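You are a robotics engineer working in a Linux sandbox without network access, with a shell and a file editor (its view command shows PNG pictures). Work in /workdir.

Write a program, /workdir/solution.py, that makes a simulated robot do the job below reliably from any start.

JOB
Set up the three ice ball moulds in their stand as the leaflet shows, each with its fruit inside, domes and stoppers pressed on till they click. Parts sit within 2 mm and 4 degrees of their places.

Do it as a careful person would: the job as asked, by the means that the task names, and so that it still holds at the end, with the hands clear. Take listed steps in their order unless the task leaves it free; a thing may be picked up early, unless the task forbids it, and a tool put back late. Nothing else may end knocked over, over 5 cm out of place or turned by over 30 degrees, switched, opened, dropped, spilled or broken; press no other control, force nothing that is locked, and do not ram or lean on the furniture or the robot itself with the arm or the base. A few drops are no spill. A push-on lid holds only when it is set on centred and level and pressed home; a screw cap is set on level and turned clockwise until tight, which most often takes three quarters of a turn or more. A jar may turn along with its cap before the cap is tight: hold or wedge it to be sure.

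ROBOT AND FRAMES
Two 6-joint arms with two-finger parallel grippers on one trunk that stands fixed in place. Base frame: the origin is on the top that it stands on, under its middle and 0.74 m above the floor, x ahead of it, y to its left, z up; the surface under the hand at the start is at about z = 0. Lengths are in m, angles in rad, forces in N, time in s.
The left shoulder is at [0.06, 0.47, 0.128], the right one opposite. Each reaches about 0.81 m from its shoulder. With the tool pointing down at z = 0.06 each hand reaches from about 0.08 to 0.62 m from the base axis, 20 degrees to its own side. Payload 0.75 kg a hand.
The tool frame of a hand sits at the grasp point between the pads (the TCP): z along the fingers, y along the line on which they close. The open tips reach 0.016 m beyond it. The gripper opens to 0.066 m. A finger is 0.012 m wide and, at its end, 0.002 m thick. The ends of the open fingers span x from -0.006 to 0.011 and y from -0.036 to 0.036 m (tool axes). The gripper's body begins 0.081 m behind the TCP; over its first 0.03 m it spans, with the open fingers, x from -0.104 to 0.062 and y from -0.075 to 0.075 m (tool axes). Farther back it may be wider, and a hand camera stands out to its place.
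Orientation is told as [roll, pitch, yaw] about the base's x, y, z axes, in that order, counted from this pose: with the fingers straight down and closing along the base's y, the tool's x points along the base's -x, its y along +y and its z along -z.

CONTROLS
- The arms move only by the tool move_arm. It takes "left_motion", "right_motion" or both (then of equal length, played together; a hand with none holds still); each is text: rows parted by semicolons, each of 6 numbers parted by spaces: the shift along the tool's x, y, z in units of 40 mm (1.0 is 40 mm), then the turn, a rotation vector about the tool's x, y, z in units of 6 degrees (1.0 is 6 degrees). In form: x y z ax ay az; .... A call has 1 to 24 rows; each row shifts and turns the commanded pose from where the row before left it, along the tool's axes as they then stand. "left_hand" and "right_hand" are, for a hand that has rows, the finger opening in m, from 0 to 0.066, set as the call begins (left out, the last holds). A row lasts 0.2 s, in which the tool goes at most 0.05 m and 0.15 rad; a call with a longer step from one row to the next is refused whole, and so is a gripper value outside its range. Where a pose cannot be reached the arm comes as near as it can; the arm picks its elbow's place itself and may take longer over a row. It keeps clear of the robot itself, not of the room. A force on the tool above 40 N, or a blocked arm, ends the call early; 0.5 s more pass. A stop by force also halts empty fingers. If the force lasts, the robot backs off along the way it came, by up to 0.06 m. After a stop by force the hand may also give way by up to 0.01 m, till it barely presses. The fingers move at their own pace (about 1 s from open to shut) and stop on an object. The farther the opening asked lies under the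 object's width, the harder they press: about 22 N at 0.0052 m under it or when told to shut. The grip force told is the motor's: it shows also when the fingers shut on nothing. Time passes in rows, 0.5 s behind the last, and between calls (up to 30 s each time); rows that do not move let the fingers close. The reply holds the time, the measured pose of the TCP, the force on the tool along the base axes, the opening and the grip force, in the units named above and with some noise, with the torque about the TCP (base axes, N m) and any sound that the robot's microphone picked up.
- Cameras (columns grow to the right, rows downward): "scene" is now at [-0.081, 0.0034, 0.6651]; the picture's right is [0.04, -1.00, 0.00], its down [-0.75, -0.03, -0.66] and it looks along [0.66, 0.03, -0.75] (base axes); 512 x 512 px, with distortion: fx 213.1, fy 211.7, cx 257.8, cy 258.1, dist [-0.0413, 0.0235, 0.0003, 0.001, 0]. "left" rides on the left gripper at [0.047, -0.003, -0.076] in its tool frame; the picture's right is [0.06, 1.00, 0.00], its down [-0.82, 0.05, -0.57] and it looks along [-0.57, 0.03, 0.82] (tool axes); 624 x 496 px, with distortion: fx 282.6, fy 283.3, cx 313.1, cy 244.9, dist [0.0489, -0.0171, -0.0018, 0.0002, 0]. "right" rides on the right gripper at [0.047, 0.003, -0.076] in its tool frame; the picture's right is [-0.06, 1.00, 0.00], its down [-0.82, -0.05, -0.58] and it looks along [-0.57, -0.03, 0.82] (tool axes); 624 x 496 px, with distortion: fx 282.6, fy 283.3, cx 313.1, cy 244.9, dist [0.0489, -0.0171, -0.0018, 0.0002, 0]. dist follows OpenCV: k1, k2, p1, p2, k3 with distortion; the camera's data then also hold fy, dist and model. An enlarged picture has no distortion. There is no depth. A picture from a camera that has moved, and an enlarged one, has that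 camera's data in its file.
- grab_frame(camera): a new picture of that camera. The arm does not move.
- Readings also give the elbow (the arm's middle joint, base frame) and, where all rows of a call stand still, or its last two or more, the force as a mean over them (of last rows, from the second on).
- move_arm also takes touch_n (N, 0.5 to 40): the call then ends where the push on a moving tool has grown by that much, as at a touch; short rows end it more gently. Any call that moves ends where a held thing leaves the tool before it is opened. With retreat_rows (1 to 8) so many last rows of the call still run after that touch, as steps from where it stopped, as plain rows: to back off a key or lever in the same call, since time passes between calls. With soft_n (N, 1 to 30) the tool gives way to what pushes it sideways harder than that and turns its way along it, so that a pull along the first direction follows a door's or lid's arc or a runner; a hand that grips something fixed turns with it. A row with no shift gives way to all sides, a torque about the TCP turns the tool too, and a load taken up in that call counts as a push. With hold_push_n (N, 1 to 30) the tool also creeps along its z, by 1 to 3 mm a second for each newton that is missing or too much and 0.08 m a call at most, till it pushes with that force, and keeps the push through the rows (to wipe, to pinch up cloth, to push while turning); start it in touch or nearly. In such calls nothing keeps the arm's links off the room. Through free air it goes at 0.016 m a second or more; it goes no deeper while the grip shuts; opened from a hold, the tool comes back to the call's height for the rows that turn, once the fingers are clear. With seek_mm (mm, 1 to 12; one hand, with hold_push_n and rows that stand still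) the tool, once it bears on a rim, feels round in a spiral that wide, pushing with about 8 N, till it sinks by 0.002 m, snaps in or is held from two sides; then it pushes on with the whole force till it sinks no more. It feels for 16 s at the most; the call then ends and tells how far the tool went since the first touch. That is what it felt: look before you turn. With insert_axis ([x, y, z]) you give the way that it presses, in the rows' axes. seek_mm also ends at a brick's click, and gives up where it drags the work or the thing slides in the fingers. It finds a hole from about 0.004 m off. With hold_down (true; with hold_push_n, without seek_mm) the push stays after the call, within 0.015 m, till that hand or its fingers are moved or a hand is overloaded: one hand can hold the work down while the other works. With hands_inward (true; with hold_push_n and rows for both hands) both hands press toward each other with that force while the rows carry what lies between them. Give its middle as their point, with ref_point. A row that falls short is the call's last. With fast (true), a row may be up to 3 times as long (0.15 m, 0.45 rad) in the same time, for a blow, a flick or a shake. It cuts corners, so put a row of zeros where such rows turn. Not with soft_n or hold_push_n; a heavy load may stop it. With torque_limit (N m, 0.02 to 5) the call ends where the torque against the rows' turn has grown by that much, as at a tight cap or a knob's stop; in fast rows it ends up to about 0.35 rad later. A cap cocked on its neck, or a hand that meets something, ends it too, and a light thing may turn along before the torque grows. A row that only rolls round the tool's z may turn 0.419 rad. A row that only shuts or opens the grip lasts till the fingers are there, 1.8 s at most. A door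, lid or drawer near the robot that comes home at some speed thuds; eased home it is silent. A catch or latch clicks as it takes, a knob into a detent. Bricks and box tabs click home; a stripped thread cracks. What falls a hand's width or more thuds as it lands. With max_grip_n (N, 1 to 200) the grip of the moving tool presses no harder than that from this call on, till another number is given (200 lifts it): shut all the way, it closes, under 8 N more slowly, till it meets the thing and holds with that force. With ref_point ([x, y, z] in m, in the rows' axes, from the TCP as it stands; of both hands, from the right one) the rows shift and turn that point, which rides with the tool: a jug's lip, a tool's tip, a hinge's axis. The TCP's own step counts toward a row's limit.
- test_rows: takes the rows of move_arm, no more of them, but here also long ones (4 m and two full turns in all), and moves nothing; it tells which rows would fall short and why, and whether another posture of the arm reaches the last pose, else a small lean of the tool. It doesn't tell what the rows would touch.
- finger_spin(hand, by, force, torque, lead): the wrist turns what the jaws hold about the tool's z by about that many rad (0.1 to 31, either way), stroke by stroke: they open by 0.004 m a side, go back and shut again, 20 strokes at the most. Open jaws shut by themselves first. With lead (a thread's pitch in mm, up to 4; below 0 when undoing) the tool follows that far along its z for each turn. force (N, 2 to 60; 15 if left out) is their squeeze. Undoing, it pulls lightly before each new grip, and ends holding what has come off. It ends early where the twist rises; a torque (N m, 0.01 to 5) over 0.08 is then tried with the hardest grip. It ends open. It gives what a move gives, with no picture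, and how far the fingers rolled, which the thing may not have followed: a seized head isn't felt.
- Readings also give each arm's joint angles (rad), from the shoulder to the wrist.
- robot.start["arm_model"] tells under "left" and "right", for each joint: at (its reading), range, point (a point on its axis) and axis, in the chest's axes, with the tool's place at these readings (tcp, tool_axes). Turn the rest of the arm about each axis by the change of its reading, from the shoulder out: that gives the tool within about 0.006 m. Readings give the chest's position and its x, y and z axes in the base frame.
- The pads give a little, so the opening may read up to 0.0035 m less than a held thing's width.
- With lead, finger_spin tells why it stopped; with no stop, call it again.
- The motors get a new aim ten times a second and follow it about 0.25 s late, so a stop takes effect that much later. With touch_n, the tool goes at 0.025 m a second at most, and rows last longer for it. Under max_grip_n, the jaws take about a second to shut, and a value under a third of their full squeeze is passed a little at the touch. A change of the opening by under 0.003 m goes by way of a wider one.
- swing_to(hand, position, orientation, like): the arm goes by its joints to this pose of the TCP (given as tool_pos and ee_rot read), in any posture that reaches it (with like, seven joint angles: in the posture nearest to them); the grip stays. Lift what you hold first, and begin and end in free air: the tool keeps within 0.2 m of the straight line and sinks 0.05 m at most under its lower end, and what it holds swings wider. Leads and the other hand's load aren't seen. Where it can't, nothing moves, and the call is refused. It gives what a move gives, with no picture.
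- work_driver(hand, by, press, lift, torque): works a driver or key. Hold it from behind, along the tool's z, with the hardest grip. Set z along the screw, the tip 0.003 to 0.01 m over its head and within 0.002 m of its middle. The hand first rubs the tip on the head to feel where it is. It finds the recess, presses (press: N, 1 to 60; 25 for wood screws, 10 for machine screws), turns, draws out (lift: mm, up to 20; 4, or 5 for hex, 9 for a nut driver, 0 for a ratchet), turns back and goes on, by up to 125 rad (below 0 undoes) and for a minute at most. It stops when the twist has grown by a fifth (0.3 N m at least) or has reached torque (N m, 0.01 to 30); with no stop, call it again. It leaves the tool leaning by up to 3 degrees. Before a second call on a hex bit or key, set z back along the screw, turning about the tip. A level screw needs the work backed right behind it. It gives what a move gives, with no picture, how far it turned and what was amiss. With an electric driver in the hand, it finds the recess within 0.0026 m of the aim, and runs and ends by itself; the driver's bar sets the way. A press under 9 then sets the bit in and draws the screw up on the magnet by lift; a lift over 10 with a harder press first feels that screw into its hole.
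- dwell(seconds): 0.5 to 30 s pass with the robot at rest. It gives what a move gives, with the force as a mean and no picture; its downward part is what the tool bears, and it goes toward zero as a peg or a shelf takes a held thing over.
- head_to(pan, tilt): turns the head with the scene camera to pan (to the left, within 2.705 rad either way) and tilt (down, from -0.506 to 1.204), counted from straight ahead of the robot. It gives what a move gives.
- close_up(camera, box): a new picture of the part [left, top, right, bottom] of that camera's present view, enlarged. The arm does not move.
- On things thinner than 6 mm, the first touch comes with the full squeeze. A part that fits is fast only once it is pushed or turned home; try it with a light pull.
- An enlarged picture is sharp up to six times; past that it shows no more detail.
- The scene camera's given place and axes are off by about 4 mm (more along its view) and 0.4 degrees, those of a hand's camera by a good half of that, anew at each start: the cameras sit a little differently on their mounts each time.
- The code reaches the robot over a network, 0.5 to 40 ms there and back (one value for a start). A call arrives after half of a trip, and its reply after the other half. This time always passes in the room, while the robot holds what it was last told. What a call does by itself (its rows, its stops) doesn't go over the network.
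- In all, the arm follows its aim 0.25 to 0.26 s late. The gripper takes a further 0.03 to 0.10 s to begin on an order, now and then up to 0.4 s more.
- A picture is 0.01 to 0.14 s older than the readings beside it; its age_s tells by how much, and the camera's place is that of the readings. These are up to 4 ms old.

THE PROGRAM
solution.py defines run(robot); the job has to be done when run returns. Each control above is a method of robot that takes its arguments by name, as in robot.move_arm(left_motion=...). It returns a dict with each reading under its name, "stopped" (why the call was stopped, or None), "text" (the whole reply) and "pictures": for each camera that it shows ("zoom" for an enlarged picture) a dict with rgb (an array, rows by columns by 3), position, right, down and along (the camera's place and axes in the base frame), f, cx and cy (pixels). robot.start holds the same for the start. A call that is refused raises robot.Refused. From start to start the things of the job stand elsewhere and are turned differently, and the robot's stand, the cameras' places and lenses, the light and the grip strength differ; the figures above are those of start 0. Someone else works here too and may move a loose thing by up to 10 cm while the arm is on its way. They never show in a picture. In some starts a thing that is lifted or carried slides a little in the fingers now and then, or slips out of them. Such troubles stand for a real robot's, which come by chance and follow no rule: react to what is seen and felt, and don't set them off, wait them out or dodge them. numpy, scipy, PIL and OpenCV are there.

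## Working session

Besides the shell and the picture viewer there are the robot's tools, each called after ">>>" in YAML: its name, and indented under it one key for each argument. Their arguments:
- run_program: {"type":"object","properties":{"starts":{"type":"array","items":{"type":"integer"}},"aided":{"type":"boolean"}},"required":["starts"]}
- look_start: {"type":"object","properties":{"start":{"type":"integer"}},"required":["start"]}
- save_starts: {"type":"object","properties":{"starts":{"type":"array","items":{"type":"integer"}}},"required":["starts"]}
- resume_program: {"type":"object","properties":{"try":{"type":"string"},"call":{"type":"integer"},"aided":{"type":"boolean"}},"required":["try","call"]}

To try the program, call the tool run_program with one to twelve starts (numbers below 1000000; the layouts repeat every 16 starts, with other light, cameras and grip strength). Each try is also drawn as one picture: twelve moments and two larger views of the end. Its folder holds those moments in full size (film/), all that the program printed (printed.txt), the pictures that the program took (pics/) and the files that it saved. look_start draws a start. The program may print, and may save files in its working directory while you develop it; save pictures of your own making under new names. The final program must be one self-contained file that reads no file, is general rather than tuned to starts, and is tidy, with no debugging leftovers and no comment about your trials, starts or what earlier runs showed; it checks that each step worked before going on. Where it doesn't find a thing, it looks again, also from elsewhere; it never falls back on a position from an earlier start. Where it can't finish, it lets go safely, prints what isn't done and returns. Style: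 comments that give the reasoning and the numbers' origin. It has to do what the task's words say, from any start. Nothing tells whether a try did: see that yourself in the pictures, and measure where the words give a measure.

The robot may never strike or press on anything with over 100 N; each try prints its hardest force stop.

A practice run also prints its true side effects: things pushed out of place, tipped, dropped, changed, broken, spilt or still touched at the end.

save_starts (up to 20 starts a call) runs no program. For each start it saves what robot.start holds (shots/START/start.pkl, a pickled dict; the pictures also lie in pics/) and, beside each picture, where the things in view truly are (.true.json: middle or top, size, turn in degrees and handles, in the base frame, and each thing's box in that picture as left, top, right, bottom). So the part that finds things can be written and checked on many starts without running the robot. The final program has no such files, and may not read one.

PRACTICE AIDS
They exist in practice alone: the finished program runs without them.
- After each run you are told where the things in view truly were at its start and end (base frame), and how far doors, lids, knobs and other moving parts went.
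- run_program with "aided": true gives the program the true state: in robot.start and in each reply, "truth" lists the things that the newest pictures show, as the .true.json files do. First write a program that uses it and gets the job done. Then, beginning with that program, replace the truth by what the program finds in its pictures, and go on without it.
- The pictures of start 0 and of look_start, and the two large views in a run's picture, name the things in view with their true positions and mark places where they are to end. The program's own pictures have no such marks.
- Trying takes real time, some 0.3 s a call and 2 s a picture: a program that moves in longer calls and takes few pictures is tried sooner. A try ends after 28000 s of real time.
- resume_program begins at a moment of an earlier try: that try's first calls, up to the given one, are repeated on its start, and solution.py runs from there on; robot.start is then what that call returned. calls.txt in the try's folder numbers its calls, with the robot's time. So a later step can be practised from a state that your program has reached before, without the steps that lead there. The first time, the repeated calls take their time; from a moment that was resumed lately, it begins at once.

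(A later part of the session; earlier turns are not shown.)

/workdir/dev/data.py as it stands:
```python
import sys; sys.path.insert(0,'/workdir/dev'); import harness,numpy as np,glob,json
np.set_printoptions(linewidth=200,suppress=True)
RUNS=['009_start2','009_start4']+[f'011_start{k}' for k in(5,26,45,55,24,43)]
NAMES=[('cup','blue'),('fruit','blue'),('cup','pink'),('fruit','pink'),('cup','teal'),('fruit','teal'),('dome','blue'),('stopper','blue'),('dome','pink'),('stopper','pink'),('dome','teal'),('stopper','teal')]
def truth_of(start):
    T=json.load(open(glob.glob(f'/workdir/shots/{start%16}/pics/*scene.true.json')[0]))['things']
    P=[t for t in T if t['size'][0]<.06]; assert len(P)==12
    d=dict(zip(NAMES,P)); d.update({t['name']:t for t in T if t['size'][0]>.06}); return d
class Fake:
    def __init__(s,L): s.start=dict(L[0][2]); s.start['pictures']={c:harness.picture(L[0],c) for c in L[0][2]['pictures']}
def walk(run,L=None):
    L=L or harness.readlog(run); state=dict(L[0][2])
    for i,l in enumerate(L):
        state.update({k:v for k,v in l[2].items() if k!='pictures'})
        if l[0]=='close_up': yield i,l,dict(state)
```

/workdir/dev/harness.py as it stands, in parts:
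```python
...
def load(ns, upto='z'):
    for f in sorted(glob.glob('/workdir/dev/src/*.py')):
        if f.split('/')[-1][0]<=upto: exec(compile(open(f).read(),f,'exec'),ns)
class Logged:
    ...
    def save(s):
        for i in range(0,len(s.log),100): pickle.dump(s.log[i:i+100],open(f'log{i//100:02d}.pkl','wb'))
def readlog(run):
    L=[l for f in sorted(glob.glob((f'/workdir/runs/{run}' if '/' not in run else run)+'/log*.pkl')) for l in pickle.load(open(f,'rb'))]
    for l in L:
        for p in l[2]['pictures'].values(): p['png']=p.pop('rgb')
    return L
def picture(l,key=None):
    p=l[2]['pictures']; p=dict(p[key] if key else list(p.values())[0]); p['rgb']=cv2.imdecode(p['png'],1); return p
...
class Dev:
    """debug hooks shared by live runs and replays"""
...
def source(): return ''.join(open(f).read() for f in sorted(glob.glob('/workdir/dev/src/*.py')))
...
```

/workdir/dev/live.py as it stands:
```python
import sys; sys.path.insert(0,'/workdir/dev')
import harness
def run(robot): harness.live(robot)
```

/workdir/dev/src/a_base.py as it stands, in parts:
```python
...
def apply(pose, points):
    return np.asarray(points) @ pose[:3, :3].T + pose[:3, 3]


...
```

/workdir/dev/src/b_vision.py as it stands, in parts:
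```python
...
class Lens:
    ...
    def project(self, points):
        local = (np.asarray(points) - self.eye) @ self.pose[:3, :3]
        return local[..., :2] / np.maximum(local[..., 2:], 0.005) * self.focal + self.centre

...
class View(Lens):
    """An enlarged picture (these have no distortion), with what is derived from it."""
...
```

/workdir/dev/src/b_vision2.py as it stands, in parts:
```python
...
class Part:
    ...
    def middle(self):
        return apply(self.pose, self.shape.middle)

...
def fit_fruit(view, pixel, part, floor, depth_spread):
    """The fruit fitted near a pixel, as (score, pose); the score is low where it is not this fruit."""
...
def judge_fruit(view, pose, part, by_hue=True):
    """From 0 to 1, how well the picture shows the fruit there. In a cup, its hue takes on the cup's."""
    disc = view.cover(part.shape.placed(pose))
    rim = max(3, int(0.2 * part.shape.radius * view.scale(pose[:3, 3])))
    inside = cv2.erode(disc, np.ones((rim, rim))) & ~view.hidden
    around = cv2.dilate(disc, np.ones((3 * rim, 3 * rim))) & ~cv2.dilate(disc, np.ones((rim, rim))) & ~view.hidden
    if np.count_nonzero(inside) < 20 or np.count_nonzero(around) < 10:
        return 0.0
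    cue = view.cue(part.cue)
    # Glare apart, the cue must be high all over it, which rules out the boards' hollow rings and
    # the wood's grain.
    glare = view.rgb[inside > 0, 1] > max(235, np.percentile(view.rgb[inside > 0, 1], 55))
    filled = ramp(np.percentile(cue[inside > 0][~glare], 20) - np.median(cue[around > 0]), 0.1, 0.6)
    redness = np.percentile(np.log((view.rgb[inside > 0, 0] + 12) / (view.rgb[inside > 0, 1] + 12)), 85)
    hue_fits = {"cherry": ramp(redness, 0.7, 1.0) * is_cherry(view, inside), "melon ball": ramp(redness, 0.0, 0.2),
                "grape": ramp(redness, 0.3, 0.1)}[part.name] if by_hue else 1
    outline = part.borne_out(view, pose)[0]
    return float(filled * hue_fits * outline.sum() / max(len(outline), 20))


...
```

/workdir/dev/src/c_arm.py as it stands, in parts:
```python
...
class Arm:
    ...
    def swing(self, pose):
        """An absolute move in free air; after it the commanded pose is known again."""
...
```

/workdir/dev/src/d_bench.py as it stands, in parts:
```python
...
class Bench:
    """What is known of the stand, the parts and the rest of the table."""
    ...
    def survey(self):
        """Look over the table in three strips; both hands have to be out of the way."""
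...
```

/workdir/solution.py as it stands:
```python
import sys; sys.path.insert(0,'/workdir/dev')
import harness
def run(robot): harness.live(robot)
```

View /tmp/c.png

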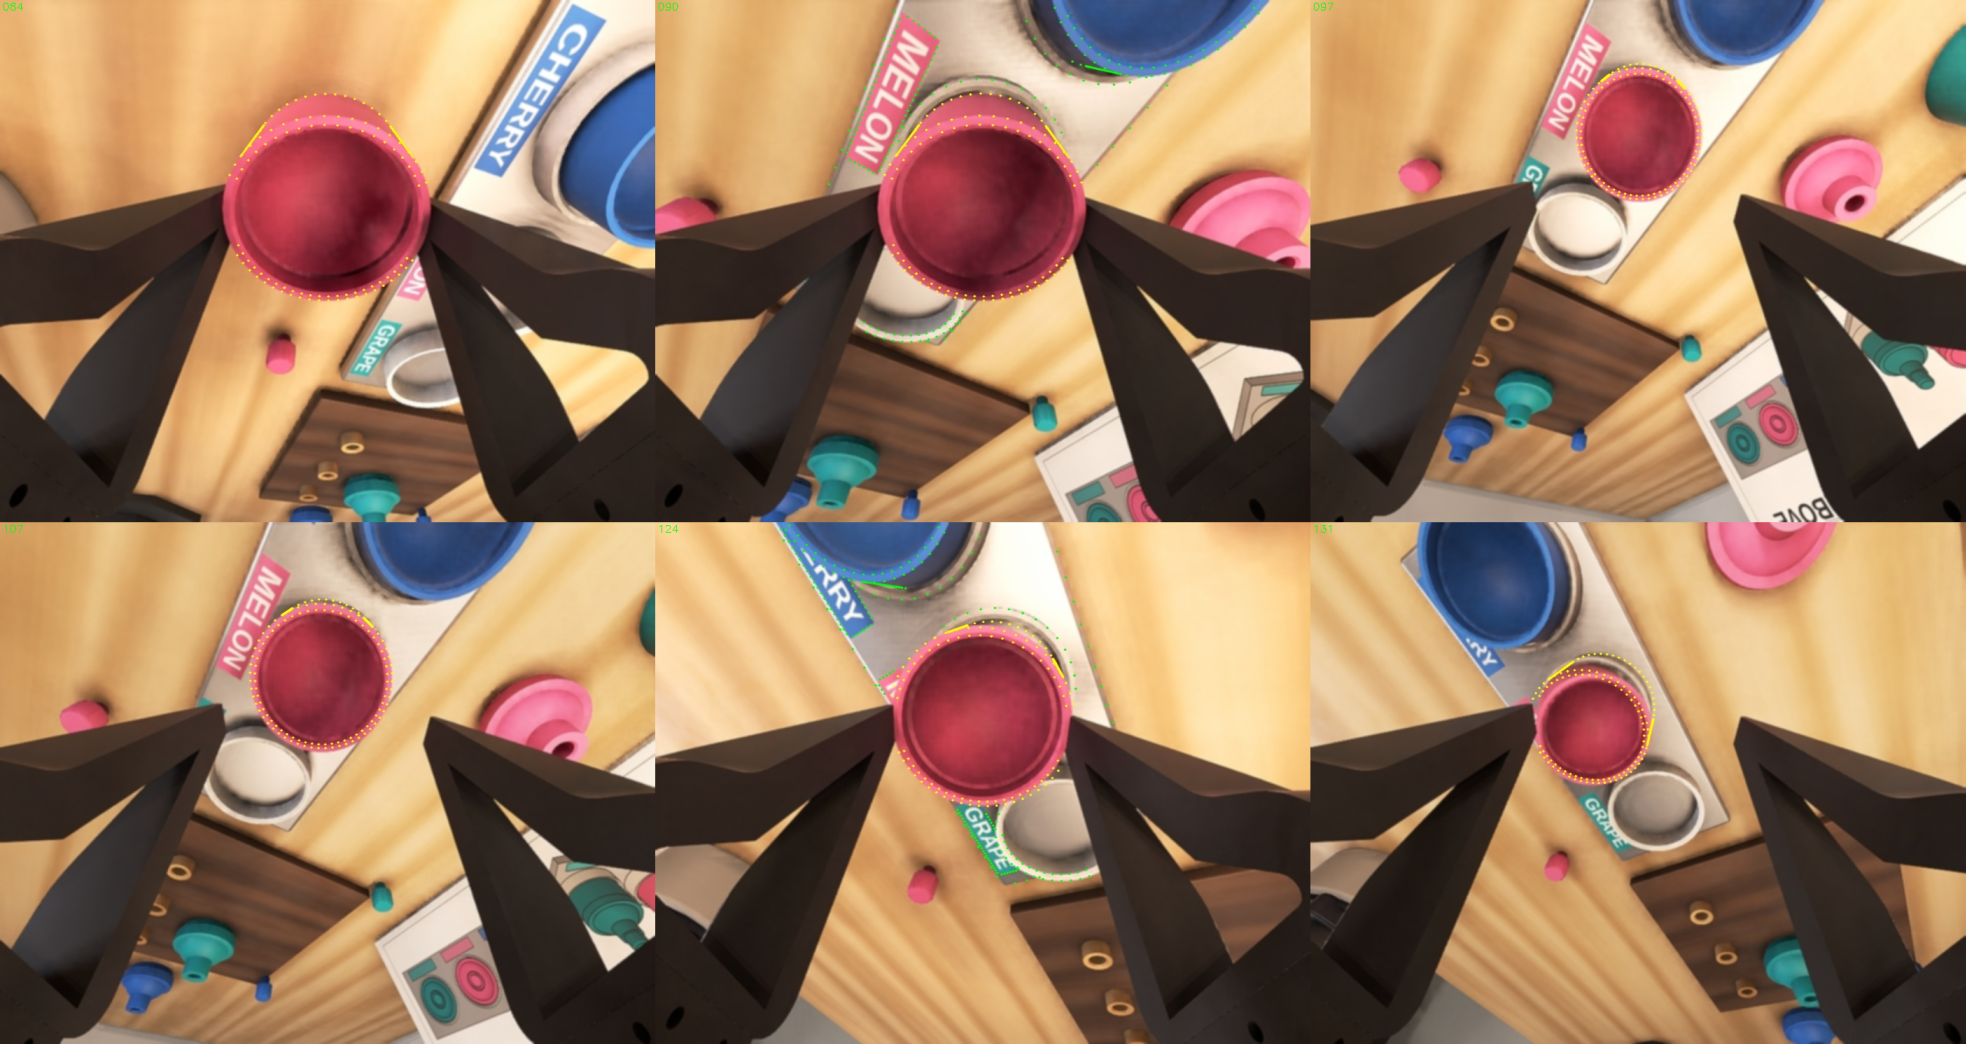

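```bash
cd /workdir && cat dev/h7.py; sed -n '/^34 ==/,/^60 /p' runs/026_start4/dbg.txt | head -30; sed -n '/^109 ==/,/^154 ==/p' runs/026_start4/dbg.txt | grep -v "held \|taken\|ways" | tail -14; grep -B4 -A8 doubt runs/026_start5/dbg.txt; python3 - <<'E'
import sys; sys.path.insert(0,'dev')
import harness
L=harness.readlog('010_start1'); print([(i,l[0],l[1].get('camera'),l[1].get('box')) for i,l in enumerate(L) if l[0]=='close_up'][:8])
E
```

```text
from data import *; harness.load(globals()); import pickle,time
ims=[]
runs=sys.argv[1:] or RUNS
for run in runs:
    L=harness.readlog(run); F=Fake(L); T=truth_of(int(run.split('start')[1])); P=[harness.picture(l) for i,l,st in walk(run,L) if l[1]['camera']=='scene'][:3]
    if run in RUNS: P=[P[1],P[0],P[2]]
    F.close_up=lambda it=itertools.cycle(P),**k:{'pictures':{'zoom':next(it)}}
    b=Bench(F); t0=time.time(); b.survey(); t1=time.time(); old=[p.pose for p in b.parts]; V=b.survey(); t2=time.time()
    off=b.stand[:3,3]-T['ice mould stand']['centre']; off[2]=0; e=[]
    for p,o in zip(b.parts,old):
        t=T[p.kind,p.colour]
        if p.pose is None: print('  MISSING',p.name); continue
        d=(p.middle-off-t['centre'])*1000; tilt=angle_between(p.pose[:3,2],UP)/DEG; e.append(d)
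        if abs(d).max()>6 or (p.kind!='fruit' and abs(tilt-t['tilt'])>6) or o is not p.pose: print('  ',p.name,d.round(),round(tilt),t['tilt'],o is p.pose)
    print(run,(off*1000).round(1),np.std(e,0).round(1),np.mean(e,0).round(1),round(t1-t0,1),round(t2-t1,1))
    h=b.relief().heights; im=cv2.applyColorMap(np.clip(np.sqrt(h/.1)*255,0,255).astype(np.uint8),cv2.COLORMAP_TURBO)
    for n in('fruit board','dome board','ice ball moulds leaflet'):
        t=T[n]; c=apply(pose_of(t['centre']+off,turn(UP*t['yaw']*DEG)),rectangle(np.zeros(3),np.array(t['size'])/2)); cv2.polylines(im,[np.round(Relief.cells(c)).astype(np.int32)],True,(255,255,255))
    ims.append(im[50:320,50:510][::-1,::-1])
while len(ims)%4: ims.append(ims[0]*0)
cv2.imwrite('/workdir/view/a.png',np.vstack([np.hstack(ims[i:i+4]) for i in range(0,len(ims),4)]))
34 == blue cup
35   refused left 0.52 [-1.21 0.25 1.93 -0.01 1.01 0.10]
36   refused left 0.53 [-1.21 0.24 1.93 -0.01 1.01 -0.42]
37   refused left 0.54 [-1.22 0.24 1.93 -0.01 1.01 0.62]
38   refused left 0.55 [-1.21 0.24 1.93 -0.01 1.00 -0.94]
39   refused left 0.56 [-1.22 0.24 1.93 -0.01 1.00 1.14]
40   refused left 0.59 [-1.20 0.24 1.94 -0.01 1.00 -1.46]
41   refused left 0.61 [-1.22 0.24 1.94 -0.01 1.00 1.67]
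42   refused left 0.64 [-1.21 0.23 1.95 -0.01 1.00 -1.98]
43   refused left 0.67 [-1.22 0.23 1.95 -0.01 1.00 2.19]
44   refused left 0.71 [-1.21 0.23 1.95 -0.01 1.00 -2.51]
45   refused left 0.75 [-1.22 0.23 1.95 -0.01 1.00 2.72]
46   refused left 1.39 [-1.25 0.46 1.63 0.06 1.43 0.30]
46 !! no hand gets at the blue cup
46   ways (291)
52 == blue cup
53  plan left 0.52 tilt 1.07 lean 0.00 [-1.21 0.25 1.93 -0.01 1.01 0.10]
53   ways (284)
55   sight ((1.39, blue cup, -1, 1), (1.19, blue dome, 1, 173))
55   spot [-0.38 1.22 -1.27] 0.84
56  plan left 0.58 tilt 0.84 lean 0.00 [-1.21 0.24 1.94 -0.01 0.99 0.21]
58   near 0.83 [1.04 -0.38 1.36] miss [-0.75 0.71 -1.06]
59   down None [-0.23 -1.09 1.27] [-0.40 0.00 1.60]
60   width 55.90 57.00
136    press 11.00 None [-0.5 0.6 8.3] [0.00 1.50 -0.40] False
137    press 7.00 None [-0.3 0.1 6.3] [0.20 0.60 0.70] False
138    press 3.00 None [-0.22 0.12 1.09] [-0.80 -1.50 0.90] True
141    on seat 0.70 0.70
141   seat? 0.54 [0.66 0.74 1.03] [2.1 3.3 6.8]
146    on seat 0.77 0.77
146    on seat 0.63 0.63
146 == teal cup
149    on seat 0.80 0.80
149   seat? 0.64 [1.55 1.98 1.65] [2.2 3.5 3.8]
154    on seat 0.75 0.75
154    on seat 0.65 0.65
154    on seat 0.73 0.73
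154 == cherry
262 True
262   ways (272)
267    on seat 0.76 0.76
267    on seat 0.16 0.16
267  doubt pink dome
267 == pink dome
268   ways (283)
270    on seat 0.85 0.85
270   seat? 0.67 [-0.90 -1.66 -0.71] [0.36 0.42 0.44]
270   ways (274)
275    on seat 0.77 0.77
275 == teal dome
276  plan right 0.00 tilt 0.25 lean 0.00 [1.06 -0.01 2.24 -0.06 0.91 -0.03]
[(39, 'close_up', 'left', [0, 0, 624, 496]), (41, 'close_up', 'left', [0, 0, 624, 496]), (43, 'close_up', 'left', [0, 0, 624, 496]), (45, 'close_up', 'left', [0, 0, 624, 496]), (47, 'close_up', 'left', [0, 0, 624, 496]), (49, 'close_up', 'left', [0, 0, 624, 496]), (51, 'close_up', 'left', [0, 0, 624, 496])]
```

```bash
cd /workdir && cat > dev/surv.py <<'E'
import sys; sys.path.insert(0,'/workdir/dev')
import harness
def run(robot):
    ns={}; harness.load(ns); d=harness.Dev(ns); d.robot=r=harness.Logged(robot); open('src.txt','w').write(harness.source())
    job=ns['Job'](r)
    for h in job.hands: h.swing(h.rest)
    try: job.bench.survey()
    finally: r.save()
E
cp dev/surv.py solution.py; cat dev/data.py | head -30
```

```text
import sys; sys.path.insert(0,'/workdir/dev'); import harness,numpy as np,glob,json
np.set_printoptions(linewidth=200,suppress=True)
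RUNS=['009_start2','009_start4']+[f'011_start{k}' for k in(5,26,45,55,24,43)]
NAMES=[('cup','blue'),('fruit','blue'),('cup','pink'),('fruit','pink'),('cup','teal'),('fruit','teal'),('dome','blue'),('stopper','blue'),('dome','pink'),('stopper','pink'),('dome','teal'),('stopper','teal')]
def truth_of(start):
    T=json.load(open(glob.glob(f'/workdir/shots/{start%16}/pics/*scene.true.json')[0]))['things']
    P=[t for t in T if t['size'][0]<.06]; assert len(P)==12
    d=dict(zip(NAMES,P)); d.update({t['name']:t for t in T if t['size'][0]>.06}); return d
class Fake:
    def __init__(s,L): s.start=dict(L[0][2]); s.start['pictures']={c:harness.picture(L[0],c) for c in L[0][2]['pictures']}
def walk(run,L=None):
    L=L or harness.readlog(run); state=dict(L[0][2])
    for i,l in enumerate(L):
        state.update({k:v for k,v in l[2].items() if k!='pictures'})
        if l[0]=='close_up': yield i,l,dict(state)
```

>>> run_program:
  starts: [1]
  aided: true

```text
start 1: the program ran to its end; ended at 4 s after 5 calls; force stops 0; side effects: none; picture: runs/027_start1/film.png
truly, at the start (base frame, m): mould cup middle [0.42, -0.02, 0.018], turned 41.0 degrees; cherry middle [0.231, 0.393, 0.022], turned 87.0 degrees; mould cup middle [0.174, 0.079, 0.018], turned 179.0 degrees; melon ball middle [0.371, 0.286, 0.023], turned -85.0 degrees; mould cup middle [0.425, 0.178, 0.018], turned 73.0 degrees; green grape middle [0.315, 0.462, 0.01], turned -151.0 degrees; mould dome middle [0.301, -0.377, 0.021], turned 46.0 degrees; mould stopper middle [0.417, -0.291, 0.023], turned -34.0 degrees; mould dome middle [0.403, 0.089, 0.021], turned -72.0 degrees; mould stopper middle [0.186, -0.043, 0.012], turned 123.0 degrees; mould dome middle [0.324, -0.23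, 0.032], turned 173.0 degrees; mould stopper middle [0.432, -0.087, 0.012], turned 162.0 degrees; ice mould stand middle [0.28, 0.05, 0.012], turned -90.0 degrees; ice ball moulds leaflet middle [0.578, 0.046, 0.133], turned -89.0 degrees; dome board middle [0.323, -0.204, 0.01], turned -92.0 degrees; fruit board middle [0.325, 0.318, 0.007], turned -90.0 degrees
truly, at the end (base frame, m): mould cup middle [0.42, -0.02, 0.018], turned 41.0 degrees; cherry middle [0.231, 0.393, 0.022], turned 87.0 degrees; mould cup middle [0.174, 0.079, 0.018], turned 179.0 degrees; melon ball middle [0.371, 0.286, 0.023], turned -85.0 degrees; mould cup middle [0.425, 0.178, 0.018], turned 73.0 degrees; green grape middle [0.315, 0.462, 0.01], turned -151.0 degrees; mould dome middle [0.301, -0.377, 0.021], turned 46.0 degrees; mould stopper middle [0.417, -0.291, 0.023], turned -34.0 degrees; mould dome middle [0.403, 0.089, 0.021], turned -72.0 degrees; mould stopper middle [0.186, -0.043, 0.012], turned 123.0 degrees; mould dome middle [0.324, -0.23, 0.032], turned 173.0 degrees; mould stopper middle [0.432, -0.087, 0.012], turned 162.0 degrees; fruit board middle [0.325, 0.318, 0.007], turned -90.0 degrees; dome board middle [0.323, -0.204, 0.01], turned -92.0 degrees; checked tea towel middle [0.267, 0.699, 0.019], its own corners [[0.354, 0.665, 0.01], [0.28, 0.741, 0.001], [0.174, 0.782, 0.001], [0.284, 0.634, 0.042]], 20% lying open; cocktail napkin middle [0.105, 0.698, 0.015], its own corners [[0.082, 0.72, 0.004], [0.071, 0.82, 0.001], [0.094, 0.636, 0.033], [0.187, 0.652, 0.001]], 32% lying open
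```

```bash
cd /workdir && cp dev/live.py solution.py; cd dev; cat > h8.py <<'E'
from data import *; harness.load(globals())
dbg=lambda *a:None
run=sys.argv[1]
L=harness.readlog(run); F=Fake(L); P=[harness.picture(l) for l in L if l[1].get('camera')=='scene'][:3]
F.close_up=lambda it=itertools.cycle(P),**k:{'pictures':{'zoom':next(it)}}
old=sightings
def sightings(view,part,*a):
    r=old(view,part,*a)
    if part.kind=='fruit': print(part.name,[(round(s,2),apply(p,part.shape.middle).round(3)) for s,_,p in r])
    return r
b=Bench(F); b.survey()
print([(p.name,None if p.pose is None else p.middle.round(3)) for p in b.parts if p.kind=='fruit'])
v=View(P[1],b.lens.pose); y=v.cue('yellow')
cv2.imwrite('/tmp/c.png',np.hstack([P[1]['rgb'][...,::-1],cv2.cvtColor(np.clip(y*80,0,255).astype(np.uint8),cv2.COLOR_GRAY2BGR)]))
t=truth_of(int(run.split('start')[1]))['fruit','pink']; px=v.project(np.array(t['centre'])); print(px, fit_fruit(v,px,b.parts[4],0.0055,0.004)[0]); x,y_=px.astype(int); print(P[1]['rgb'][y_,x-14:x+15:2].tolist())
E
python3 h8.py 027_start1
```

```text
cherry []
melon ball []
grape []
cherry [(0.94, array([0.226, 0.393, 0.017]))]
melon ball []
grape [(0.64, array([0.302, 0.455, 0.016]))]
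cherry []
melon ball []
grape []
[('cherry', array([0.223, 0.39 , 0.022])), ('melon ball', None), ('grape', array([0.306, 0.459, 0.01 ]))]
[362.13748128 154.49650853] 0.0
[[150, 98, 72], [148, 96, 71], [146, 94, 67], [202, 154, 97], [251, 217, 140], [252, 226, 159], [252, 230, 169], [252, 227, 162], [249, 217, 140], [250, 206, 116], [248, 192, 93], [255, 193, 112], [106, 52, 18], [120, 77, 56], [123, 80, 58]]
```

View /tmp/c.png

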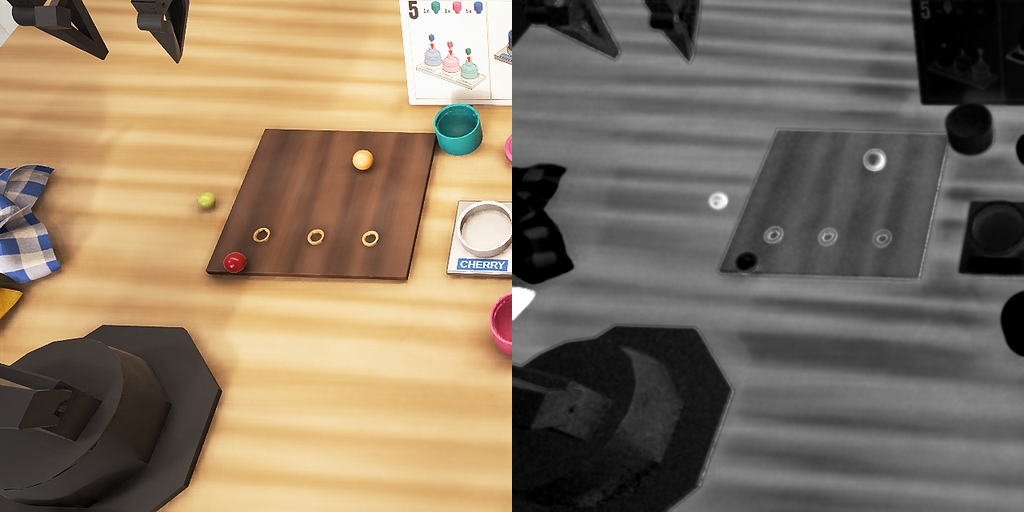

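```bash
cd /workdir/dev; cat > h9.py <<'E'
# true and false fruit scores in the first survey of each run
from data import *; import types
runs=sys.argv[1:] or RUNS+['027_start1','024_start6']
ns={}; harness.load(ns); globals().update(ns); ns['dbg']=lambda *a:None
for run in runs:
    L=harness.readlog(run); F=Fake(L); T=truth_of(int(run.split('start')[1])); P=[harness.picture(l) for l in L if l[1].get('camera')=='scene'][:3]
    if run in RUNS: P=[P[1],P[0],P[2]]
    F.close_up=lambda it=itertools.cycle(P),**k:{'pictures':{'zoom':next(it)}}
    rec=[]
    def ff(view,pixel,part,*a):
        s,p=fit_fruit(view,pixel,part,*a); rec.append((part,s,apply(p,part.shape.middle))); return s,p
    ns['fit_fruit']=ff
    b=Bench(F); b.survey(); out=[]
    for p in b.parts[3:6]:
        c=np.array(T['fruit',p.colour]['centre']); d=[(s,np.linalg.norm((m-c)[:2])<.025,m) for q,s,m in rec if q is p]
        f=max([(s,tuple(m[:2].round(2).tolist())) for s,t,m in d if not t],default=(0,))
        out.append(f"{p.name} {max([s for s,t,m in d if t],default=-1):.2f}/{f[0]:.2f}{f[1] if f[0]>.15 else ''}")
    print(run,' | '.join(out))
E
python3 h9.py; sed -i 's/glare = view.rgb\[inside > 0, 1\] > max(235, np.percentile(view.rgb\[inside > 0, 1\], 55))/glare = view.rgb[inside > 0, 1] > np.median(view.rgb[inside > 0, 1])/' src/b_vision2.py; echo; python3 h9.py
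```

```text
009_start2 cherry 0.64/0.00 | melon ball 0.93/0.20(0.19, 0.21) | grape 0.80/0.05
009_start4 cherry 0.79/0.00 | melon ball 0.98/0.47(0.23, 0.3) | grape 0.98/0.00
011_start5 cherry 0.90/0.00 | melon ball 0.93/0.30(0.29, -0.3) | grape 0.81/0.18(0.55, 0.31)
011_start26 cherry 0.86/0.00 | melon ball 0.93/0.24(0.22, -0.28) | grape 0.74/0.04
011_start45 cherry 0.91/0.00 | melon ball 0.93/0.51(0.31, 0.37) | grape 0.93/0.00
011_start55 cherry 0.76/0.00 | melon ball 0.85/0.20(0.47, -0.11) | grape 0.44/0.26(0.34, -0.03)
011_start24 cherry 0.85/0.00 | melon ball 0.80/0.27(0.39, 0.07) | grape 0.67/0.17(0.2, 0.26)
011_start43 cherry 0.83/0.00 | melon ball 0.61/0.45(0.16, 0.39) | grape 0.68/0.03
027_start1 cherry 0.94/0.00 | melon ball 0.00/0.29(0.21, 0.09) | grape 0.64/0.04
024_start6 cherry 0.83/0.00 | melon ball 0.97/0.48(0.27, 0.34) | grape 0.94/0.01

009_start2 cherry 0.64/0.00 | melon ball 0.93/0.08 | grape 0.80/0.04
009_start4 cherry 0.79/0.00 | melon ball 0.98/0.47(0.23, 0.3) | grape 0.98/0.00
011_start5 cherry 0.90/0.00 | melon ball 0.93/0.18(0.31, 0.17) | grape 0.81/0.18(0.55, 0.31)
011_start26 cherry 0.86/0.00 | melon ball 0.93/0.11 | grape 0.74/0.04
011_start45 cherry 0.91/0.00 | melon ball 0.93/0.37(0.31, 0.37) | grape 0.93/0.00
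011_start55 cherry 0.76/0.00 | melon ball 0.85/0.22(0.47, -0.11) | grape 0.44/0.26(0.34, -0.03)
011_start24 cherry 0.85/0.00 | melon ball 0.80/0.29(0.24, 0.39) | grape 0.67/0.17(0.2, 0.26)
011_start43 cherry 0.83/0.00 | melon ball 0.61/0.45(0.16, 0.39) | grape 0.68/0.03
027_start1 cherry 0.94/0.00 | melon ball 0.94/0.31(0.3, 0.17) | grape 0.64/0.12
024_start6 cherry 0.83/0.00 | melon ball 0.97/0.46(0.27, 0.34) | grape 0.94/0.02
```

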